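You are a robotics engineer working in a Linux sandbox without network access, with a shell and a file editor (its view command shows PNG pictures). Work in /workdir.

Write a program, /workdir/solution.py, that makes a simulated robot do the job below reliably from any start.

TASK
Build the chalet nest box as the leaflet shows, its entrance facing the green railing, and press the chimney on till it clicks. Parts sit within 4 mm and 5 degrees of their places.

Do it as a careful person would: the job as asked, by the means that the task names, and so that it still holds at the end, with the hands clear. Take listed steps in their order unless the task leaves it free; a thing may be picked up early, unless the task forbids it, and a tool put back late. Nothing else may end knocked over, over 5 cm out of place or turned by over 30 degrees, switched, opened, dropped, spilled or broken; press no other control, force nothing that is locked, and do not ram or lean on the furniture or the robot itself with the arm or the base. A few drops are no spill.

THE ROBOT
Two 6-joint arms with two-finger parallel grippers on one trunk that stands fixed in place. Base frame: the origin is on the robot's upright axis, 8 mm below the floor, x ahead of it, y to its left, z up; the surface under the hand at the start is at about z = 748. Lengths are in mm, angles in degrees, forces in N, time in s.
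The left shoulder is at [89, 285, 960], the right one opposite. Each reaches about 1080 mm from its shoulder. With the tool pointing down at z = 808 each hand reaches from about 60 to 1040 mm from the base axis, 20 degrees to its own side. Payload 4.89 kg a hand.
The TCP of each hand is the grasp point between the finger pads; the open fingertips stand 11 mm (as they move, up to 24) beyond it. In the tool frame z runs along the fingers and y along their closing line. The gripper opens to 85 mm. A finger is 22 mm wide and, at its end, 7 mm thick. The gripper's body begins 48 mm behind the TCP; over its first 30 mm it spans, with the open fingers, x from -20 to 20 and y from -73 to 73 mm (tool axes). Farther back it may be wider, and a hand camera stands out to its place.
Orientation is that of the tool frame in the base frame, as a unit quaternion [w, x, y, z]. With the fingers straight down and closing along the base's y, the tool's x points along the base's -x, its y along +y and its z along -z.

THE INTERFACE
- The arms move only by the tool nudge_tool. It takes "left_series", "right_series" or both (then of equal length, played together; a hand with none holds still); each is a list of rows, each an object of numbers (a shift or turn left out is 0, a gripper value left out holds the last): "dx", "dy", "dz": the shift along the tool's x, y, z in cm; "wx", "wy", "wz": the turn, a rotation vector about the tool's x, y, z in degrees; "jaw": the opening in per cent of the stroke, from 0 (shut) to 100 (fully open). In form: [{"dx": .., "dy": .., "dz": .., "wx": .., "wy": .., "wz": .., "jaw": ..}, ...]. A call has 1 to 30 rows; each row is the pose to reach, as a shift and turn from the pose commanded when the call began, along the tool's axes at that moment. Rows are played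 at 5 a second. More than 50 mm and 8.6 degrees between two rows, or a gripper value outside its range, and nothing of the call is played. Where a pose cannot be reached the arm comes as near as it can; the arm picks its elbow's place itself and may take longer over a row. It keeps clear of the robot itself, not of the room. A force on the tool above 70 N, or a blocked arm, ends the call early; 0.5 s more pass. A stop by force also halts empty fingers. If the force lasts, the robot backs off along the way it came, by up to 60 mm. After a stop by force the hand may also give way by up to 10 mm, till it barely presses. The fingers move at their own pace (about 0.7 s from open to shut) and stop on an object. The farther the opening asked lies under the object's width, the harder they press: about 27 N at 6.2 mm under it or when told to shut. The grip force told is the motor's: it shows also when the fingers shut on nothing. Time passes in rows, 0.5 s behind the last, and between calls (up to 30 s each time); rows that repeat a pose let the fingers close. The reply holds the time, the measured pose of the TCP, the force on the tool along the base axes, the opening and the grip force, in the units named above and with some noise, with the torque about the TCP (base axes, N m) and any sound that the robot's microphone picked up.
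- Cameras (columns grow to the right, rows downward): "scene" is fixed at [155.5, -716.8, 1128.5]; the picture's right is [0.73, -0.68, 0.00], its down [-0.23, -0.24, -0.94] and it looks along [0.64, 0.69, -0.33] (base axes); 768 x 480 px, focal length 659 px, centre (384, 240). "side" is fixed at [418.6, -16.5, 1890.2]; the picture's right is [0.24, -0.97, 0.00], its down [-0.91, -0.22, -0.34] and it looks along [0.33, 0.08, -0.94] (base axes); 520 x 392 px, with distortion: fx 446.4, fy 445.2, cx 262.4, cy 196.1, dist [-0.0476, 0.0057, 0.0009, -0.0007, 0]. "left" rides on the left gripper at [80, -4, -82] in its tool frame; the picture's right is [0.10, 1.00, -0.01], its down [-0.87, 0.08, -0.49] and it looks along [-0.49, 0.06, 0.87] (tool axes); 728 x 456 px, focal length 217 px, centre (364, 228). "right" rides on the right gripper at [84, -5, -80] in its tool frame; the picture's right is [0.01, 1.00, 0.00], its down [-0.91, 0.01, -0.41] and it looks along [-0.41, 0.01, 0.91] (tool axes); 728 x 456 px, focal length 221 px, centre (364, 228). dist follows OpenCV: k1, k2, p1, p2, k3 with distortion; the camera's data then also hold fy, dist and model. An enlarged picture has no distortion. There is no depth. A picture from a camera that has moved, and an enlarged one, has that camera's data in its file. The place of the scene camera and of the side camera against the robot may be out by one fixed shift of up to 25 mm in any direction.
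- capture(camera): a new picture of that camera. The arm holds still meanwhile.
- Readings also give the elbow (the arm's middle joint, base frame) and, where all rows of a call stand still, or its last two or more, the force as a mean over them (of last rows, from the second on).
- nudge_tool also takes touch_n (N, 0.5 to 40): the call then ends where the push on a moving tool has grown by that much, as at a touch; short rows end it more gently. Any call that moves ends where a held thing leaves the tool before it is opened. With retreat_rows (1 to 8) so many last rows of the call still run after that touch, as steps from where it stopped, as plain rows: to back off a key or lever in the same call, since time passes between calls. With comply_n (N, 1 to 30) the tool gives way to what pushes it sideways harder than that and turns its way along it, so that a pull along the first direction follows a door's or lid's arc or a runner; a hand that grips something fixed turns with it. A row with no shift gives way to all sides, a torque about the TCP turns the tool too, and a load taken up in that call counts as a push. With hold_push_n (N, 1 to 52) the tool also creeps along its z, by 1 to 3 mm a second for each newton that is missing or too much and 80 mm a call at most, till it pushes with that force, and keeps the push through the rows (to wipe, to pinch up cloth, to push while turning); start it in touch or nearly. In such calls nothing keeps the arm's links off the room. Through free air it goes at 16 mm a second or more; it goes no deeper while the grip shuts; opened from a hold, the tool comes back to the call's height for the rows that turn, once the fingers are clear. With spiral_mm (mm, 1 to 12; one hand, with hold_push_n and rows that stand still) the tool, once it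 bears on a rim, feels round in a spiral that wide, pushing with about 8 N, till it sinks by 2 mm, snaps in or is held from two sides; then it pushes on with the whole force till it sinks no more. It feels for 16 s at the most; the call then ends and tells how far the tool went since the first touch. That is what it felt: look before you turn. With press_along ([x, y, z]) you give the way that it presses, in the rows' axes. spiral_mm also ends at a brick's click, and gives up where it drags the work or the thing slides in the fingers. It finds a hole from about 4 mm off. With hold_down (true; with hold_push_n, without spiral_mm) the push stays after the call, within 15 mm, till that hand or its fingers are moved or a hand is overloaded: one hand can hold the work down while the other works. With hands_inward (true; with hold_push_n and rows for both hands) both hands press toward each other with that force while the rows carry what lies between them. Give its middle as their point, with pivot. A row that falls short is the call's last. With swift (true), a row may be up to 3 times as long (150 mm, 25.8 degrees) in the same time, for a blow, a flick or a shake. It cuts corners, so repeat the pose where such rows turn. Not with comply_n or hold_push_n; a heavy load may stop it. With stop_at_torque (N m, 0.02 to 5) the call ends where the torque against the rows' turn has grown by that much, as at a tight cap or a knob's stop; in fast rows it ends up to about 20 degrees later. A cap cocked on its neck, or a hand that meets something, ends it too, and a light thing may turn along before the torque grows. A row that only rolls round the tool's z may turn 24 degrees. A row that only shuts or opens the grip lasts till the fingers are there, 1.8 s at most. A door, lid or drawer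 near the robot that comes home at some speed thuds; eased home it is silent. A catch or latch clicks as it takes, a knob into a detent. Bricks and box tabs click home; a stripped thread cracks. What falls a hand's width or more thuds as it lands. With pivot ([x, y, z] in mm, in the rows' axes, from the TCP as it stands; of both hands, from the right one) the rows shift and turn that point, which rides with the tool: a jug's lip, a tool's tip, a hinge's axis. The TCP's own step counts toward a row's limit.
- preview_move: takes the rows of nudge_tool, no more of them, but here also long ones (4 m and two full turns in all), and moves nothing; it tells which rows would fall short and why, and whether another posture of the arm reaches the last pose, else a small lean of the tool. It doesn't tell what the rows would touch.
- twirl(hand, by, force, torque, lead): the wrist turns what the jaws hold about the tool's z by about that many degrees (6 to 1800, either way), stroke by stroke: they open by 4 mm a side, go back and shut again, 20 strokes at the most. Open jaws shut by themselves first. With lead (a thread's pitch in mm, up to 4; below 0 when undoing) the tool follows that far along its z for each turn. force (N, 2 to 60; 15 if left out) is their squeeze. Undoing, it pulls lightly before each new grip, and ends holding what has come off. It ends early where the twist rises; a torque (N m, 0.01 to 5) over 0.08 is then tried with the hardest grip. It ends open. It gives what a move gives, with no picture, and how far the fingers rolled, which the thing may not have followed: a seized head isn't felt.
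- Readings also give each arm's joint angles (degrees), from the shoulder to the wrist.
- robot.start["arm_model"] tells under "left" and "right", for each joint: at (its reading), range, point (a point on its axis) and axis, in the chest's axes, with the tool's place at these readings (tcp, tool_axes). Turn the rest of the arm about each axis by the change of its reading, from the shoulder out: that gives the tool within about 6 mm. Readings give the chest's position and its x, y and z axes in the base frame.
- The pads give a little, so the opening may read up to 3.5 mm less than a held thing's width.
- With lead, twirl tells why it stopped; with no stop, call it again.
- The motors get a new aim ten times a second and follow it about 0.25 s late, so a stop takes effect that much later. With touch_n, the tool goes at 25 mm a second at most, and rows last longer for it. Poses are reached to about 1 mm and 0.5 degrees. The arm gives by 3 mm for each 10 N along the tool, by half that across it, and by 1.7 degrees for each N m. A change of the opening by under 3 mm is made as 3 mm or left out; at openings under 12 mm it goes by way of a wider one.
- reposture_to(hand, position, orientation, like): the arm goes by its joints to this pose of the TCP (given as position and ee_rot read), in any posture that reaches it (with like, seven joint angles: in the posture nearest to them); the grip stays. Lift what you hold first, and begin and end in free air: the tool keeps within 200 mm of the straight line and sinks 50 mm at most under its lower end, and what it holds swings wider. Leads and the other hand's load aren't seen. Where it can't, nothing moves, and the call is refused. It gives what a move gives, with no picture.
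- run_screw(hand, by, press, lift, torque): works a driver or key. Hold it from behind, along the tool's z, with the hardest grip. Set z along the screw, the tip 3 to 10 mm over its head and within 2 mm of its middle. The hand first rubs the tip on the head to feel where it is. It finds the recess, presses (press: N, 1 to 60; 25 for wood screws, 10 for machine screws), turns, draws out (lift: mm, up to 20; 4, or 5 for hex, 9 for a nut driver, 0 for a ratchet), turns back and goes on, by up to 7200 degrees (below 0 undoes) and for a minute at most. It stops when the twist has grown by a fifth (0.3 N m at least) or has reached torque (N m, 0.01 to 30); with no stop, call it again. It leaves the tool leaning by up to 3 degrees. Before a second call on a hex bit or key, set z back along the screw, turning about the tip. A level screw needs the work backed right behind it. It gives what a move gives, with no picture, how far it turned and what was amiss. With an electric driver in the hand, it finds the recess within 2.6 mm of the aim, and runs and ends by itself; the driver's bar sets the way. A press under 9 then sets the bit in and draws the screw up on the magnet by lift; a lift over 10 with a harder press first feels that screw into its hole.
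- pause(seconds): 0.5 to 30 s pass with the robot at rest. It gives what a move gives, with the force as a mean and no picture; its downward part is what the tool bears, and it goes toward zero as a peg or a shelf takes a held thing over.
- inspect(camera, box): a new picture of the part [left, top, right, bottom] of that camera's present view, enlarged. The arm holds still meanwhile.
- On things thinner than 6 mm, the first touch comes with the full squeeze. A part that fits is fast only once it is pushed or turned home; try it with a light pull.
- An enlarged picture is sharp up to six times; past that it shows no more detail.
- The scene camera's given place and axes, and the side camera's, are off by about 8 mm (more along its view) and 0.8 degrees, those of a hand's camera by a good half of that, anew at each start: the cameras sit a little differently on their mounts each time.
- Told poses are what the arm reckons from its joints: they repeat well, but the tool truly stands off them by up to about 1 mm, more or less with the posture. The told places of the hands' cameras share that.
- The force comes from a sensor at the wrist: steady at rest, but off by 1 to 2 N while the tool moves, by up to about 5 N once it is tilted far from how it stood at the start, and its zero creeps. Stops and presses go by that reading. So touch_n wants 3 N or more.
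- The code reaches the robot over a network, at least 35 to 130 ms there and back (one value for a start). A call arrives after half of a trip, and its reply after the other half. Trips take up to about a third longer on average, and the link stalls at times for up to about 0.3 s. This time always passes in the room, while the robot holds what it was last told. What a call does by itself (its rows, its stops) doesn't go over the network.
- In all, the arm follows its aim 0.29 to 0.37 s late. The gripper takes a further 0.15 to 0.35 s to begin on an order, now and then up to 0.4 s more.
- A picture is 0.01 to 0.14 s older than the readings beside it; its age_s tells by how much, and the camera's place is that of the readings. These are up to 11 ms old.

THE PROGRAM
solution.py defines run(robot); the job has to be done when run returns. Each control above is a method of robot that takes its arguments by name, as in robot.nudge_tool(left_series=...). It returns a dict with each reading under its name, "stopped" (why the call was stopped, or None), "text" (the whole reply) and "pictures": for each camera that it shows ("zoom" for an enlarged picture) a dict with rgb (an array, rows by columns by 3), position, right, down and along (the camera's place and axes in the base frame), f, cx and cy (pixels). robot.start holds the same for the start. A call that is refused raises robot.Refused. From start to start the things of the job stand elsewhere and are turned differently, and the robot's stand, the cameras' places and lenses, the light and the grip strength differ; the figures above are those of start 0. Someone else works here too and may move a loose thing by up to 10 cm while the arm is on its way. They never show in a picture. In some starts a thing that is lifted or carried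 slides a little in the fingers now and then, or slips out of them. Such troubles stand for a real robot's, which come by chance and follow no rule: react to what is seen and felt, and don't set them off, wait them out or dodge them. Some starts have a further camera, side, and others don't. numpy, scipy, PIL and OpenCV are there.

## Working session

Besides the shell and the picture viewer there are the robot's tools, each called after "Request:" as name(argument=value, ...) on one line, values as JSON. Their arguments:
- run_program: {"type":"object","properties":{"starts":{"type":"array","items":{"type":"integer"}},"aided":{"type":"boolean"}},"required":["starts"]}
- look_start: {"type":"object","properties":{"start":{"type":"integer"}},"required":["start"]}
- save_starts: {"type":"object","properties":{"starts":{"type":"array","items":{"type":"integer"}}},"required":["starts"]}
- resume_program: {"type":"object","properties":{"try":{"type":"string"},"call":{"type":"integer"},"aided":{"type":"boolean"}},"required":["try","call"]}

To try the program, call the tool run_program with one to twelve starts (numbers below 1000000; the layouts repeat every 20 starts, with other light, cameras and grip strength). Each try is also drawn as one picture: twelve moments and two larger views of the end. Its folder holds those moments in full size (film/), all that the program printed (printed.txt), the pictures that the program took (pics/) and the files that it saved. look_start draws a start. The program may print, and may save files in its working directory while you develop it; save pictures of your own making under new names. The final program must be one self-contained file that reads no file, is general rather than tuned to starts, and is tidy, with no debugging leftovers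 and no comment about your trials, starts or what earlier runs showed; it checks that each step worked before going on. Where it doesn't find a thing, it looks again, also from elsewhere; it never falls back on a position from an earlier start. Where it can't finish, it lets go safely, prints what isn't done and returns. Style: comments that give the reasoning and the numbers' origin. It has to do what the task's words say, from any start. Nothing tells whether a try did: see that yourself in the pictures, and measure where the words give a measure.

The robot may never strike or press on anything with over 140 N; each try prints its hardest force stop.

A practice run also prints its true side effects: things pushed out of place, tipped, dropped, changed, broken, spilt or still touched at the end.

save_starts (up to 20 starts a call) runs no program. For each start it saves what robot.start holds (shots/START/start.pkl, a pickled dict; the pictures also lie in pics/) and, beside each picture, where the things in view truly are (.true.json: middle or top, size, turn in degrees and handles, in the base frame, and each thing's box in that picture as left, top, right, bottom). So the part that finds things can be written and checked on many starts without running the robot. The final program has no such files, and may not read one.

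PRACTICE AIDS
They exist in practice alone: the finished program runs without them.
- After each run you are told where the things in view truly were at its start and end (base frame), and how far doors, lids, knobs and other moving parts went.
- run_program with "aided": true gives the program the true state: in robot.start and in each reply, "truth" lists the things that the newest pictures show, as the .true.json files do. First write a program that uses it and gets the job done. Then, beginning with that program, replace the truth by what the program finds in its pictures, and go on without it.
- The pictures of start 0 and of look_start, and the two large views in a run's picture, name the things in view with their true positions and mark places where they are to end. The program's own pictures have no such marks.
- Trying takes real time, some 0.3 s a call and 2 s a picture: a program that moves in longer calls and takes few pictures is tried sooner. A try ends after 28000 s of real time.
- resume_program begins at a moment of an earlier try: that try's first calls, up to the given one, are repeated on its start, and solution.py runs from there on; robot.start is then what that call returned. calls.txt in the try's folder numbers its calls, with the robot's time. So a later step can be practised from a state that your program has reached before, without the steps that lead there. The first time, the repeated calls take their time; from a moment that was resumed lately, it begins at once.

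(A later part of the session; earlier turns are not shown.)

Request:
run_program(starts=[171,240,241,242,243,244,245,246,247,248,249,250], aided=true)

```text
start 171: the program ran to its end; ended at 613 s after 437 calls; force stops 0; side effects: none; picture: runs/046_start171/film.png
truly, at the start (base frame, mm): nest box floor middle [734.0, 41.0, 771.0], turned 7.0 degrees; long log middle [544.0, 11.0, 765.0], turned 56.0 degrees; long log middle [660.0, 230.0, 765.0], turned 5.0 degrees; short log middle [642.0, 433.0, 765.0], turned 178.0 degrees; short log middle [787.0, 282.0, 765.0], turned 88.0 degrees; long log middle [633.0, 269.0, 765.0], turned 7.0 degrees; long log middle [792.0, -200.0, 765.0], turned -72.0 degrees; short log middle [889.0, -195.0, 765.0], turned -79.0 degrees; short log middle [617.0, -257.0, 765.0], turned -9.0 degrees; long log middle [653.0, 377.0, 765.0], turned -4.0 degrees; long log middle [1033.0, -180.0, 765.0], turned 16.0 degrees; entrance gable middle [839.0, -163.0, 775.0], turned -72.0 degrees; plain gable middle [620.0, 172.0, 775.0], turned 19.0 degrees; ridge beam middle [575.0, 315.0, 767.0], turned 6.0 degrees; roof board middle [616.0, 537.0, 755.0], turned -98.0 degrees; roof board middle [666.0, -399.0, 755.0], turned 105.0 degrees
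truly, at the end (base frame, mm): nest box floor middle [734.0, 41.0, 771.0], turned 7.0 degrees; long log middle [789.0, 64.0, 834.0], turned -83.0 degrees; long log middle [675.0, 50.0, 834.0], turned -83.0 degrees; short log middle [723.0, 127.0, 813.0], turned -173.0 degrees; short log middle [741.0, -13.0, 854.0], turned -173.0 degrees; long log middle [675.0, 49.0, 792.0], turned -83.0 degrees; long log middle [675.0, 50.0, 875.0], turned -83.0 degrees; short log middle [723.0, 128.0, 855.0], turned -173.0 degrees; short log middle [742.0, -14.0, 813.0], turned 7.0 degrees; long log middle [789.0, 64.0, 792.0], turned -83.0 degrees; long log middle [789.0, 64.0, 875.0], turned 97.0 degrees; entrance gable middle [741.0, -14.0, 907.0], turned 7.0 degrees; plain gable middle [723.0, 127.0, 907.0], turned 7.0 degrees; ridge beam middle [732.0, 57.0, 947.0], turned -83.0 degrees; roof board middle [799.0, 65.0, 910.0], turned 7.0 degrees; roof board middle [664.0, 48.0, 910.0], turned -173.0 degrees

start 240: the program ran to its end; ended at 686 s after 462 calls; force stops 0; side effects: none; picture: runs/046_start240/film.png
truly, at the start (base frame, mm): nest box floor middle [713.0, 55.0, 773.0], turned -113.0 degrees; long log middle [769.0, 200.0, 767.0], turned -10.0 degrees; long log middle [898.0, 6.0, 767.0], turned -108.0 degrees; short log middle [749.0, -88.0, 767.0], turned -21.0 degrees; short log middle [600.0, -129.0, 767.0], turned -115.0 degrees; long log middle [958.0, 197.0, 767.0], turned -91.0 degrees; long log middle [815.0, 452.0, 767.0], turned 162.0 degrees; short log middle [730.0, -174.0, 767.0], turned -39.0 degrees; short log middle [877.0, -219.0, 767.0], turned -99.0 degrees; long log middle [866.0, 347.0, 767.0],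 turned -5.0 degrees; long log middle [1037.0, 402.0, 767.0], turned 165.0 degrees; entrance gable middle [826.0, -201.0, 777.0], turned -111.0 degrees; plain gable middle [852.0, 299.0, 777.0], turned -8.0 degrees; ridge beam middle [849.0, -332.0, 770.0], turned 0.0 degrees; roof board middle [768.0, 576.0, 759.0], turned 78.0 degrees; roof board middle [609.0, -357.0, 759.0], turned -121.0 degrees
truly, at the end (base frame, mm): nest box floor middle [713.0, 55.0, 773.0], turned -113.0 degrees; long log middle [748.0, 100.0, 793.0], turned -23.0 degrees; long log middle [705.0, 0.0, 871.0], turned 157.0 degrees; short log middle [665.0, 76.0, 852.0], turned 67.0 degrees; short log middle [788.0, 24.0, 812.0], turned -113.0 degrees; long log middle [747.0, 100.0, 832.0], turned -23.0 degrees; long log middle [705.0, 0.0, 793.0], turned 157.0 degrees; short log middle [665.0, 76.0, 812.0], turned 67.0 degrees; short log middle [788.0, 24.0, 852.0], turned -113.0 degrees; long log middle [747.0, 100.0, 871.0], turned -23.0 degrees; long log middle [705.0, 0.0, 832.0], turned 157.0 degrees; entrance gable middle [665.0, 76.0, 901.0], turned -113.0 degrees; plain gable middle [788.0, 24.0, 901.0], turned 67.0 degrees; ridge beam middle [726.0, 50.0, 938.0], turned -23.0 degrees; roof board middle [751.0, 109.0, 904.0], turned 67.0 degrees; roof board middle [701.0, -9.0, 904.0], turned -113.0 degrees

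start 241: the program ran to its end; ended at 623 s after 471 calls; force stops 0; side effects: none; picture: runs/046_start241/film.png
truly, at the start (base frame, mm): nest box floor middle [614.0, 29.0, 759.0], turned -87.0 degrees; long log middle [513.0, -148.0, 753.0], turned 175.0 degrees; long log middle [537.0, 208.0, 753.0], turned 165.0 degrees; short log middle [606.0, -110.0, 753.0], turned -8.0 degrees; short log middle [760.0, 79.0, 753.0], turned -85.0 degrees; long log middle [777.0, -168.0, 753.0], turned 90.0 degrees; long log middle [567.0, -262.0, 753.0], turned 0.0 degrees; short log middle [563.0, -206.0, 753.0], turned 1.0 degrees; short log middle [563.0, 274.0, 753.0], turned -2.0 degrees; long log middle [765.0, 378.0, 753.0], turned 24.0 degrees; long log middle [516.0, 402.0, 753.0], turned -3.0 degrees; entrance gable middle [705.0, -157.0, 763.0], turned -99.0 degrees; plain gable middle [501.0, 340.0, 763.0], turned -176.0 degrees; ridge beam middle [803.0, 320.0, 756.0], turned 6.0 degrees; roof board middle [611.0, 550.0, 744.0], turned 122.0 degrees; roof board middle [486.0, -413.0, 744.0], turned 10.0 degrees
truly, at the end (base frame, mm): nest box floor middle [614.0, 29.0, 759.0], turned -87.0 degrees; long log middle [632.0, -25.0, 819.0], turned -177.0 degrees; long log middle [632.0, -25.0, 858.0], turned -178.0 degrees; short log middle [562.0, 26.0, 799.0], turned 93.0 degrees; short log middle [697.0, 32.0, 799.0], turned 93.0 degrees; long log middle [627.0, 83.0, 858.0], turned 3.0 degrees; long log middle [632.0, -25.0, 779.0], turned 3.0 degrees; short log middle [697.0, 32.0, 838.0], turned 93.0 degrees; short log middle [562.0, 26.0, 838.0], turned -87.0 degrees; long log middle [627.0, 84.0, 779.0], turned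 3.0 degrees; long log middle [627.0, 84.0, 819.0], turned 3.0 degrees; entrance gable middle [562.0, 26.0, 888.0], turned -87.0 degrees; plain gable middle [697.0, 32.0, 888.0], turned 93.0 degrees; ridge beam middle [630.0, 29.0, 926.0], turned 3.0 degrees; roof board middle [627.0, 93.0, 891.0], turned 93.0 degrees; roof board middle [632.0, -36.0, 891.0], turned -87.0 degrees

start 242: the program ran to its end; ended at 898 s after 522 calls; force stops 0; side effects: none; picture: runs/046_start242/film.png
truly, at the start (base frame, mm): nest box floor middle [735.0, 60.0, 766.0], turned -94.0 degrees; long log middle [601.0, 86.0, 759.0], turned -100.0 degrees; long log middle [942.0, 237.0, 759.0], turned 81.0 degrees; short log middle [678.0, 265.0, 759.0], turned -25.0 degrees; short log middle [689.0, -134.0, 759.0], turned -23.0 degrees; long log middle [821.0, 300.0, 759.0], turned -28.0 degrees; long log middle [656.0, -259.0, 759.0], turned 167.0 degrees; short log middle [800.0, -185.0, 759.0], turned -106.0 degrees; short log middle [1069.0, 270.0, 759.0], turned -157.0 degrees; long log middle [790.0, 381.0, 759.0], turned 167.0 degrees; long log middle [831.0, -247.0, 759.0], turned 81.0 degrees; entrance gable middle [680.0, -175.0, 770.0], turned -23.0 degrees; plain gable middle [653.0, -68.0, 770.0], turned 4.0 degrees; ridge beam middle [817.0, 467.0, 762.0], turned -27.0 degrees; roof board middle [1016.0, 502.0, 750.0], turned -128.0 degrees; roof board middle [620.0, -380.0, 750.0], turned 93.0 degrees
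truly, at the end (base frame, mm): nest box floor middle [735.0, 60.0, 766.0], turned -94.0 degrees; long log middle [753.0, 117.0, 828.0], turned -4.0 degrees; long log middle [753.0, 117.0, 869.0], turned -4.0 degrees; short log middle [679.0, 65.0, 807.0], turned -94.0 degrees; short log middle [679.0, 65.0, 849.0], turned 86.0 degrees; long log middle [754.0, 116.0, 786.0], turned -4.0 degrees; long log middle [745.0, 3.0, 828.0], turned 176.0 degrees; short log middle [820.0, 54.0, 807.0], turned -94.0 degrees; short log middle [819.0, 54.0, 849.0], turned 86.0 degrees; long log middle [746.0, 2.0, 786.0], turned 176.0 degrees; long log middle [745.0, 3.0, 869.0], turned -4.0 degrees; entrance gable middle [679.0, 65.0, 901.0], turned 86.0 degrees; plain gable middle [819.0, 54.0, 901.0], turned -94.0 degrees; ridge beam middle [749.0, 59.0, 940.0], turned -4.0 degrees; roof board middle [753.0, 127.0, 904.0], turned 86.0 degrees; roof board middle [744.0, -8.0, 904.0], turned -94.0 degrees

start 243: the program ran to its end; ended at 605 s after 479 calls; force stops 0; side effects: none; picture: runs/046_start243/film.png
truly, at the start (base frame, mm): nest box floor middle [745.0, 118.0, 772.0], turned -74.0 degrees; long log middle [849.0, -56.0, 766.0], turned -75.0 degrees; long log middle [900.0, -43.0, 766.0], turned -63.0 degrees; short log middle [590.0, 479.0, 766.0], turned -163.0 degrees; short log middle [562.0, 239.0, 766.0], turned -166.0 degrees; long log middle [683.0, 362.0, 766.0], turned 23.0 degrees; long log middle [695.0, -162.0, 766.0], turned 35.0 degrees; short log middle [799.0, 590.0, 766.0], turned -97.0 degrees; short log middle [929.0, -255.0, 766.0], turned 129.0 degrees; long log middle [714.0, -83.0, 766.0], turned 28.0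 degrees; long log middle [627.0, 303.0, 766.0], turned 15.0 degrees; entrance gable middle [697.0, -28.0, 776.0], turned -174.0 degrees; plain gable middle [597.0, 434.0, 776.0], turned 25.0 degrees; ridge beam middle [800.0, 349.0, 768.0], turned -101.0 degrees; roof board middle [507.0, 596.0, 758.0], turned 122.0 degrees; roof board middle [684.0, -278.0, 758.0], turned -57.0 degrees
truly, at the end (base frame, mm): nest box floor middle [744.0, 118.0, 772.0], turned -74.0 degrees; long log middle [771.0, 71.0, 866.0], turned -164.0 degrees; long log middle [743.0, 171.0, 866.0], turned -164.0 degrees; short log middle [819.0, 138.0, 847.0], turned 106.0 degrees; short log middle [695.0, 104.0, 809.0], turned 106.0 degrees; long log middle [771.0, 72.0, 791.0], turned 16.0 degrees; long log middle [771.0, 71.0, 828.0], turned 16.0 degrees; short log middle [819.0, 139.0, 809.0], turned 106.0 degrees; short log middle [695.0, 103.0, 847.0], turned -74.0 degrees; long log middle [743.0, 171.0, 828.0], turned 16.0 degrees; long log middle [743.0, 171.0, 791.0], turned 16.0 degrees; entrance gable middle [696.0, 103.0, 894.0], turned 106.0 degrees; plain gable middle [819.0, 138.0, 894.0], turned -74.0 degrees; ridge beam middle [758.0, 121.0, 930.0], turned -164.0 degrees; roof board middle [742.0, 180.0, 897.0], turned 106.0 degrees; roof board middle [774.0, 61.0, 897.0], turned -74.0 degrees

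start 244: the program ran to its end; ended at 711 s after 467 calls; force stops 0; side effects: none; picture: runs/046_start244/film.png
truly, at the start (base frame, mm): nest box floor middle [594.0, 20.0, 763.0], turned 170.0 degrees; long log middle [721.0, -211.0, 756.0], turned -83.0 degrees; long log middle [845.0, 201.0, 756.0], turned 85.0 degrees; short log middle [768.0, -84.0, 756.0], turned -25.0 degrees; short log middle [623.0, 177.0, 756.0], turned -16.0 degrees; long log middle [637.0, 251.0, 756.0], turned -13.0 degrees; long log middle [697.0, 291.0, 756.0], turned -16.0 degrees; short log middle [596.0, -159.0, 756.0], turned -2.0 degrees; short log middle [800.0, -436.0, 756.0], turned -27.0 degrees; long log middle [663.0, 374.0, 756.0], turned -18.0 degrees; long log middle [809.0, 431.0, 756.0], turned -1.0 degrees; entrance gable middle [773.0, -194.0, 767.0], turned -94.0 degrees; plain gable middle [479.0, -268.0, 767.0], turned -27.0 degrees; ridge beam middle [809.0, 261.0, 759.0], turned -101.0 degrees; roof board middle [558.0, 488.0, 747.0], turned -83.0 degrees; roof board middle [582.0, -430.0, 747.0], turned -54.0 degrees
truly, at the end (base frame, mm): nest box floor middle [594.0, 20.0, 763.0], turned 170.0 degrees; long log middle [646.0, -5.0, 865.0], turned 80.0 degrees; long log middle [535.0, 15.0, 865.0], turned 80.0 degrees; short log middle [603.0, 73.0, 845.0], turned -10.0 degrees; short log middle [578.0, -64.0, 845.0], turned -10.0 degrees; long log middle [647.0, -5.0, 824.0], turned -100.0 degrees; long log middle [535.0, 15.0, 824.0], turned -100.0 degrees; short log middle [579.0, -64.0, 804.0], turned -10.0 degrees; short log middle [604.0, 73.0, 804.0], turned -11.0 degrees; long log middle [647.0, -5.0,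 783.0], turned -100.0 degrees; long log middle [536.0, 15.0, 783.0], turned -100.0 degrees; entrance gable middle [603.0, 74.0, 896.0], turned 170.0 degrees; plain gable middle [578.0, -64.0, 896.0], turned -10.0 degrees; ridge beam middle [590.0, 5.0, 936.0], turned 80.0 degrees; roof board middle [524.0, 17.0, 899.0], turned 170.0 degrees; roof board middle [657.0, -7.0, 899.0], turned -10.0 degrees

start 245: the program ran to its end; ended at 585 s after 439 calls; force stops 0; side effects: none; picture: runs/046_start245/film.png
truly, at the start (base frame, mm): nest box floor middle [768.0, 70.0, 764.0], turned -103.0 degrees; long log middle [630.0, -61.0, 758.0], turned -1.0 degrees; long log middle [751.0, 258.0, 758.0], turned 168.0 degrees; short log middle [665.0, 235.0, 758.0], turned -16.0 degrees; short log middle [819.0, 452.0, 758.0], turned -21.0 degrees; long log middle [933.0, 282.0, 758.0], turned -104.0 degrees; long log middle [616.0, -155.0, 758.0], turned 155.0 degrees; short log middle [709.0, 373.0, 758.0], turned 166.0 degrees; short log middle [987.0, 306.0, 758.0], turned -108.0 degrees; long log middle [723.0, 421.0, 758.0], turned -15.0 degrees; long log middle [669.0, -107.0, 758.0], turned -8.0 degrees; entrance gable middle [837.0, -204.0, 768.0], turned 68.0 degrees; plain gable middle [786.0, -144.0, 768.0], turned 62.0 degrees; ridge beam middle [526.0, -203.0, 760.0], turned -39.0 degrees; roof board middle [799.0, 574.0, 748.0], turned 93.0 degrees; roof board middle [671.0, -408.0, 748.0], turned -12.0 degrees
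truly, at the end (base frame, mm): nest box floor middle [768.0, 70.0, 764.0], turned -103.0 degrees; long log middle [797.0, 124.0, 872.0], turned -13.0 degrees; long log middle [797.0, 124.0, 786.0], turned 167.0 degrees; short log middle [712.0, 83.0, 851.0], turned -103.0 degrees; short log middle [712.0, 83.0, 807.0], turned -103.0 degrees; long log middle [797.0, 124.0, 829.0], turned 167.0 degrees; long log middle [770.0, 8.0, 829.0], turned 167.0 degrees; short log middle [856.0, 49.0, 807.0], turned 77.0 degrees; short log middle [855.0, 50.0, 851.0], turned 77.0 degrees; long log middle [771.0, 8.0, 786.0], turned -13.0 degrees; long log middle [770.0, 8.0, 872.0], turned -13.0 degrees; entrance gable middle [712.0, 83.0, 905.0], turned 77.0 degrees; plain gable middle [855.0, 50.0, 905.0], turned 77.0 degrees; ridge beam middle [783.0, 66.0, 946.0], turned -13.0 degrees; roof board middle [800.0, 136.0, 908.0], turned 77.0 degrees; roof board middle [767.0, -2.0, 908.0], turned -103.0 degrees

start 246: the program ran to its end; ended at 571 s after 416 calls; force stops 0; side effects: none; picture: runs/046_start246/film.png
truly, at the start (base frame, mm): nest box floor middle [502.0, -48.0, 775.0], turned -89.0 degrees; long log middle [769.0, 11.0, 768.0], turned 179.0 degrees; long log middle [747.0, 113.0, 768.0], turned -4.0 degrees; short log middle [592.0, 266.0, 768.0], turned -16.0 degrees; short log middle [614.0, 208.0, 768.0], turned -8.0 degrees; long log middle [842.0, -544.0, 768.0], turned 157.0 degrees; long log middle [729.0, -331.0, 768.0], turned -103.0 degrees; short log middle [482.0, -194.0, 768.0], turned -9.0 degrees; short log middle [666.0, 154.0, 768.0], turned 4.0 degrees; long log middle [587.0, -309.0, 768.0], turned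 177.0 degrees; long log middle [684.0, 277.0, 768.0], turned -13.0 degrees; entrance gable middle [744.0, -111.0, 779.0], turned -116.0 degrees; plain gable middle [786.0, -325.0, 779.0], turned -95.0 degrees; ridge beam middle [901.0, 239.0, 771.0], turned 101.0 degrees; roof board middle [646.0, 437.0, 759.0], turned -44.0 degrees; roof board middle [572.0, -500.0, 759.0], turned 1.0 degrees
truly, at the end (base frame, mm): nest box floor middle [502.0, -48.0, 775.0], turned -89.0 degrees; long log middle [519.0, -107.0, 840.0], turned -179.0 degrees; long log middle [517.0, 11.0, 840.0], turned 1.0 degrees; short log middle [591.0, -47.0, 861.0], turned -89.0 degrees; short log middle [591.0, -47.0, 818.0], turned -89.0 degrees; long log middle [517.0, 12.0, 796.0], turned -179.0 degrees; long log middle [517.0, 11.0, 883.0], turned -179.0 degrees; short log middle [444.0, -49.0, 818.0], turned 91.0 degrees; short log middle [444.0, -50.0, 861.0], turned -89.0 degrees; long log middle [519.0, -107.0, 796.0], turned -179.0 degrees; long log middle [518.0, -108.0, 883.0], turned 1.0 degrees; entrance gable middle [444.0, -50.0, 915.0], turned -89.0 degrees; plain gable middle [591.0, -48.0, 915.0], turned -89.0 degrees; ridge beam middle [518.0, -50.0, 957.0], turned -179.0 degrees; roof board middle [517.0, -120.0, 918.0], turned -89.0 degrees; roof board middle [516.0, 21.0, 918.0], turned 91.0 degrees

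start 247: the program ran to its end; ended at 538 s after 401 calls; force stops 0; side effects: none; picture: runs/046_start247/film.png
truly, at the start (base frame, mm): nest box floor middle [674.0, 128.0, 765.0], turned -98.0 degrees; long log middle [556.0, 464.0, 759.0], turned -4.0 degrees; long log middle [626.0, 309.0, 759.0], turned 175.0 degrees; short log middle [657.0, 373.0, 759.0], turned 0.0 degrees; short log middle [659.0, 259.0, 759.0], turned -9.0 degrees; long log middle [886.0, 488.0, 759.0], turned -99.0 degrees; long log middle [743.0, 507.0, 759.0], turned 23.0 degrees; short log middle [816.0, -155.0, 759.0], turned 87.0 degrees; short log middle [732.0, -147.0, 759.0], turned -84.0 degrees; long log middle [816.0, 156.0, 759.0], turned -99.0 degrees; long log middle [574.0, -119.0, 759.0], turned 153.0 degrees; entrance gable middle [767.0, -124.0, 769.0], turned 96.0 degrees; plain gable middle [535.0, -41.0, 769.0], turned 158.0 degrees; ridge beam middle [817.0, 367.0, 761.0], turned -80.0 degrees; roof board middle [607.0, 627.0, 750.0], turned 97.0 degrees; roof board middle [673.0, -383.0, 750.0], turned 23.0 degrees
truly, at the end (base frame, mm): nest box floor middle [674.0, 128.0, 765.0], turned -98.0 degrees; long log middle [681.0, 73.0, 784.0], turned -8.0 degrees; long log middle [680.0, 74.0, 861.0], turned 172.0 degrees; short log middle [753.0, 117.0, 803.0], turned -98.0 degrees; short log middle [623.0, 135.0, 803.0], turned -98.0 degrees; long log middle [695.0, 179.0, 823.0], turned 172.0 degrees; long log middle [680.0, 74.0, 823.0], turned -8.0 degrees; short log middle [622.0, 135.0, 842.0], turned 82.0 degrees; short log middle [753.0, 118.0, 842.0], turned -98.0 degrees; long log middle [695.0, 179.0, 784.0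], turned -8.0 degrees; long log middle [695.0, 179.0, 861.0], turned 172.0 degrees; entrance gable middle [623.0, 135.0, 890.0], turned 82.0 degrees; plain gable middle [753.0, 117.0, 890.0], turned 82.0 degrees; ridge beam middle [688.0, 127.0, 927.0], turned -8.0 degrees; roof board middle [697.0, 189.0, 893.0], turned 82.0 degrees; roof board middle [679.0, 64.0, 893.0], turned -98.0 degrees

start 248: the program ran to its end; ended at 617 s after 441 calls; force stops 0; side effects: none; picture: runs/046_start248/film.png
truly, at the start (base frame, mm): nest box floor middle [817.0, 159.0, 774.0], turned -156.0 degrees; long log middle [556.0, 339.0, 768.0], turned 9.0 degrees; long log middle [678.0, 248.0, 768.0], turned 21.0 degrees; short log middle [773.0, -29.0, 768.0], turned 1.0 degrees; short log middle [903.0, -61.0, 768.0], turned 101.0 degrees; long log middle [749.0, -71.0, 768.0], turned 9.0 degrees; long log middle [721.0, 345.0, 768.0], turned -146.0 degrees; short log middle [956.0, -98.0, 768.0], turned 99.0 degrees; short log middle [863.0, 549.0, 768.0], turned -163.0 degrees; long log middle [610.0, 65.0, 768.0], turned 120.0 degrees; long log middle [1065.0, -266.0, 768.0], turned 70.0 degrees; entrance gable middle [818.0, 410.0, 777.0], turned -67.0 degrees; plain gable middle [575.0, 437.0, 777.0], turned -152.0 degrees; ridge beam middle [732.0, -141.0, 770.0], turned -165.0 degrees; roof board middle [585.0, 605.0, 759.0], turned 102.0 degrees; roof board middle [842.0, -222.0, 759.0], turned 95.0 degrees
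truly, at the end (base frame, mm): nest box floor middle [817.0, 159.0, 774.0], turned -156.0 degrees; long log middle [773.0, 124.0, 793.0], turned -66.0 degrees; long log middle [871.0, 167.0, 871.0], turned -66.0 degrees; short log middle [849.0, 86.0, 812.0], turned 23.0 degrees; short log middle [795.0, 206.0, 851.0], turned 23.0 degrees; long log middle [871.0, 167.0, 832.0], turned -66.0 degrees; long log middle [871.0, 167.0, 793.0], turned 113.0 degrees; short log middle [848.0, 85.0, 851.0], turned 24.0 degrees; short log middle [796.0, 206.0, 812.0], turned -156.0 degrees; long log middle [773.0, 125.0, 832.0], turned 114.0 degrees; long log middle [773.0, 124.0, 871.0], turned 114.0 degrees; entrance gable middle [796.0, 206.0, 900.0], turned 24.0 degrees; plain gable middle [849.0, 85.0, 900.0], turned -156.0 degrees; ridge beam middle [823.0, 145.0, 937.0], turned 114.0 degrees; roof board middle [764.0, 120.0, 903.0], turned -156.0 degrees; roof board middle [881.0, 171.0, 903.0], turned 24.0 degrees

start 249: the program ran to its end; ended at 649 s after 461 calls; force stops 0; side effects: none; picture: runs/046_start249/film.png
truly, at the start (base frame, mm): nest box floor middle [804.0, 100.0, 769.0], turned -65.0 degrees; long log middle [621.0, 205.0, 763.0], turned -131.0 degrees; long log middle [784.0, 347.0, 763.0], turned 89.0 degrees; short log middle [605.0, -3.0, 763.0], turned -10.0 degrees; short log middle [552.0, 288.0, 763.0], turned 26.0 degrees; long log middle [666.0, -80.0, 763.0], turned 2.0 degrees; long log middle [729.0, 405.0, 763.0], turned 95.0 degrees; short log middle [687.0, -161.0, 763.0], turned 5.0 degrees; short log middle [583.0, 454.0, 763.0], turned -172.0 degrees; long log middle [593.0, 356.0, 763.0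], turned 19.0 degrees; long log middle [978.0, -127.0, 763.0], turned -61.0 degrees; entrance gable middle [806.0, -151.0, 773.0], turned -61.0 degrees; plain gable middle [678.0, -218.0, 773.0], turned -162.0 degrees; ridge beam middle [846.0, 354.0, 766.0], turned 87.0 degrees; roof board middle [759.0, 615.0, 755.0], turned -125.0 degrees; roof board middle [710.0, -376.0, 755.0], turned -45.0 degrees
truly, at the end (base frame, mm): nest box floor middle [805.0, 100.0, 769.0], turned -65.0 degrees; long log middle [796.0, 153.0, 825.0], turned -155.0 degrees; long log middle [839.0, 59.0, 825.0], turned 25.0 degrees; short log middle [760.0, 79.0, 844.0], turned -65.0 degrees; short log middle [876.0, 133.0, 806.0], turned -65.0 degrees; long log middle [840.0, 59.0, 863.0], turned 25.0 degrees; long log middle [796.0, 153.0, 788.0], turned 25.0 degrees; short log middle [876.0, 133.0, 844.0], turned -65.0 degrees; short log middle [760.0, 79.0, 806.0], turned 115.0 degrees; long log middle [840.0, 59.0, 788.0], turned 25.0 degrees; long log middle [796.0, 152.0, 863.0], turned 25.0 degrees; entrance gable middle [760.0, 78.0, 891.0], turned -65.0 degrees; plain gable middle [876.0, 132.0, 891.0], turned 115.0 degrees; ridge beam middle [817.0, 105.0, 927.0], turned 25.0 degrees; roof board middle [791.0, 161.0, 894.0], turned 115.0 degrees; roof board middle [843.0, 49.0, 894.0], turned -65.0 degrees

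start 250: the program ran to its end; ended at 725 s after 466 calls; force stops 0; side effects: none; picture: runs/046_start250/film.png
truly, at the start (base frame, mm): nest box floor middle [747.0, 70.0, 766.0], turned -1.0 degrees; long log middle [775.0, 404.0, 760.0], turned -16.0 degrees; long log middle [869.0, -255.0, 760.0], turned -97.0 degrees; short log middle [693.0, -82.0, 760.0], turned -5.0 degrees; short log middle [580.0, -132.0, 760.0], turned 179.0 degrees; long log middle [783.0, 296.0, 760.0], turned 8.0 degrees; long log middle [776.0, 259.0, 760.0], turned 4.0 degrees; short log middle [623.0, -297.0, 760.0], turned 145.0 degrees; short log middle [758.0, 367.0, 760.0], turned 162.0 degrees; long log middle [750.0, 510.0, 760.0], turned -1.0 degrees; long log middle [750.0, 467.0, 760.0], turned 0.0 degrees; entrance gable middle [807.0, -203.0, 770.0], turned -79.0 degrees; plain gable middle [661.0, -208.0, 770.0], turned 8.0 degrees; ridge beam middle [995.0, 331.0, 763.0], turned 110.0 degrees; roof board middle [722.0, 624.0, 752.0], turned 68.0 degrees; roof board middle [780.0, -452.0, 752.0], turned -145.0 degrees
truly, at the end (base frame, mm): nest box floor middle [747.0, 70.0, 766.0], turned -1.0 degrees; long log middle [695.0, 85.0, 862.0], turned 89.0 degrees; long log middle [800.0, 83.0, 824.0], turned -91.0 degrees; short log middle [747.0, 19.0, 843.0], turned -1.0 degrees; short log middle [748.0, 150.0, 805.0], turned 179.0 degrees; long log middle [694.0, 85.0, 824.0], turned -91.0 degrees; long log middle [800.0, 83.0, 862.0], turned -91.0 degrees; short log middle [746.0, 19.0, 805.0], turned 179.0 degrees; short log middle [749.0, 150.0, 843.0], turned -1.0 degrees; long log middle [694.0, 85.0, 785.0], turned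 -91.0 degrees; long log middle [800.0, 84.0, 785.0], turned -91.0 degrees; entrance gable middle [747.0, 19.0, 891.0], turned -1.0 degrees; plain gable middle [749.0, 149.0, 891.0], turned -1.0 degrees; ridge beam middle [748.0, 84.0, 928.0], turned 89.0 degrees; roof board middle [685.0, 85.0, 894.0], turned 179.0 degrees; roof board middle [810.0, 84.0, 894.0], turned -1.0 degrees
```

```bash
cd /workdir && N=8 python dev/sm.py 046 | cut -c1-210; grep -c "chimney has clicked" runs/046_*/log.txt | tr '\n' ' '
```

```text
== 046_start171 scale 1.045 min sight 0.71 meas 0.58 box 0.47 conf 0.67 downs 17 maxcost 103 snap BUILT
   [318] ridge beam rim 4
   [337] PICK roof board [666.5 -398. 754. ] right cost 17
   [346] the roof board slipped out of the fingers
   [354] stock: missing [] new [roof board, [666., -367., 754.], [-0., -0., 1.], 0.85] gone []
== 046_start240 scale 0.981 min sight 0.74 meas 0.62 box 0.45 conf 0.11 downs 17 maxcost 1117 snap BUILT
   [172] PICK short log [876.7 -219.3 767.7] right cost 43
   [181] the short log slipped out of the fingers
   ...
   [206] stock: missing [] new [short log, [766., -95., 767.], [-0., -0., 1.], 0.69] gone []
   [229] PICK short log [894.8 -247.7 755.7] right cost 1117
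   [236] HAND_OVER
   [365] ridge beam rim 7
== 046_start241 scale 0.99 min sight 0.75 meas 0.68 box 0.51 conf 0.04 downs 19 maxcost 39 snap BUILT
   [320] ridge beam rim 7 4 7
   [396] PICK chimney [687.1 -446.9 752.2] right cost 16
   ...
   [410] PICK chimney [685.6 -393.6 752.8] right cost 16
   [418] the chimney slipped out of the fingers
   [427] confirm 0.04 [0.9 -0.3 10.1 -0. 0.6 0.4] box 0.60 NOT BUILT
   [427] stock: missing [] new [chimney, [655., -190., 753.], [0., 0., 1.], 0.65] gone []
== 046_start242 scale 1.039 min sight 0.67 meas 0.68 box 0.53 conf 0.15 downs 17 maxcost 1113 snap BUILT
   [104] PICK short log [798.9 -184.4 759.3] right cost 44 pitch -12
   [113] the short log slipped out of the fingers
   ...
   [432] PICK roof board [619.3 -380.7 749.8] right cost 37
   [441] the roof board slipped out of the fingers
   [449] stock: missing [] new [roof board, [634., -338., 750.], [0., -0., 1.], 0.80] gone []
   [489] chimney [965.1 rim 12
== 046_start243 scale 0.944 min sight 0.57 meas 0.56 box 0.44 conf 0.71 downs 24 maxcost 195 snap BUILT
   [53] long log rim 6 7 6 7 16 14 14 7
== 046_start244 scale 1.029 min sight 0.66 meas 0.52 box 0.41 conf 0.11 downs 17 maxcost 47 snap BUILT
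   [36] survey scale 1.029 table [661.4 13.7 735. -3.7] leaflet [205.2 -0.4 -0.2] missing [entrance gable] [[1.5, -6.6, 2.2, -0.1, -0.3, 0.2], [-1.8, -0.9, -6. , -0.5, 0. , 0.2], [3.6, 0.7, -4.6, 0.2, -0
   [52] long log rim 9
   ...
   [280] no entrance gable is to be seen
   [290] confirm 0.11 [2.2 -1.3 -6.6 0.1 0.2 1. ] box 0.54 NOT BUILT
   [290] stock: missing [entrance gable] new [] gone []
   [310] stock: missing [] new [entrance gable, [772., -194., 767.], [0., -0., 1.], 0.70] gone []
== 046_start245 scale 1.081 min sight 0.73 meas 0.44 box 0.49 conf 0.78 downs 20 maxcost 70 snap BUILT
   [320] ridge beam rim 5 7 7 5
== 046_start246 scale 1.077 min sight 0.79 meas 0.54 box 0.00 conf 0.69 downs 17 maxcost 72 snap BUILT
   [315] ridge beam rim 9
== 046_start247 scale 0.968 min sight 0.77 meas 0.66 box 0.49 conf 0.71 downs 16 maxcost 64 snap BUILT
== 046_start248 scale 0.97 min sight 0.57 meas 0.66 box 0.45 conf 0.01 downs 17 maxcost 1121 snap BUILT
   [294] PICK ridge beam [730.7 -140. 770.7] left cost 28
   [303] the ridge beam slipped out of the fingers
   [314] confirm 0.01 [-1.5 -2.3 -0.3 -0. 0.1 -0.4] box 0.47 NOT BUILT
   [314] stock: missing [] new [ridge beam, [752., -29., 756.], [0., 1., 0.], 0.65] gone []
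   [316] PICK ridge beam [751.6 -28.8 756.4] right cost 1121 pitch 0
   [323] HAND_OVER
   [407] chimney [1064.6 rim 12
== 046_start249 scale 0.938 min sight 0.56 meas 0.34 box 0.00 conf 0.71 downs 20 maxcost 121 snap BUILT
   [54] long log rim 8 8 18
   [346] ridge beam rim 7
   [405] PICK chimney [910.2 -291.3 762.1] right cost 53 pitch -24
   [409] sight False 0.01
   [411] the chimney was not to be had where it had been
   [419] stock: missing [] new [chimney, [953., -323., 762.], [0., 0., 1.], 0.62] gone []
== 046_start250 scale 0.96 min sight 0.68 meas 0.57 box 0.36 conf 0.70 downs 16 maxcost 1111 snap BUILT
   [36] PICK long log [774.4 404.8 760.2] left cost 13
   [43] the long log slipped out of the fingers
   ...
   [217] HAND_OVER
   [225] SET_ASIDE
   [233] PICK short log [748.5 345.1 747.9] left cost 1111
   [242] HAND_OVER
runs/046_start171/log.txt:1 runs/046_start240/log.txt:1 runs/046_start241/log.txt:1 runs/046_start242/log.txt:1 runs/046_start243/log.txt:1 runs/046_start244/log.txt:1 runs/046_start245/log.txt:1 runs/046_start246/log.txt:1 runs/046_start247/log.txt:1 runs/046_start248/log.txt:1 runs/046_start249/log.txt:1 runs/046_start250/log.txt:1 
```

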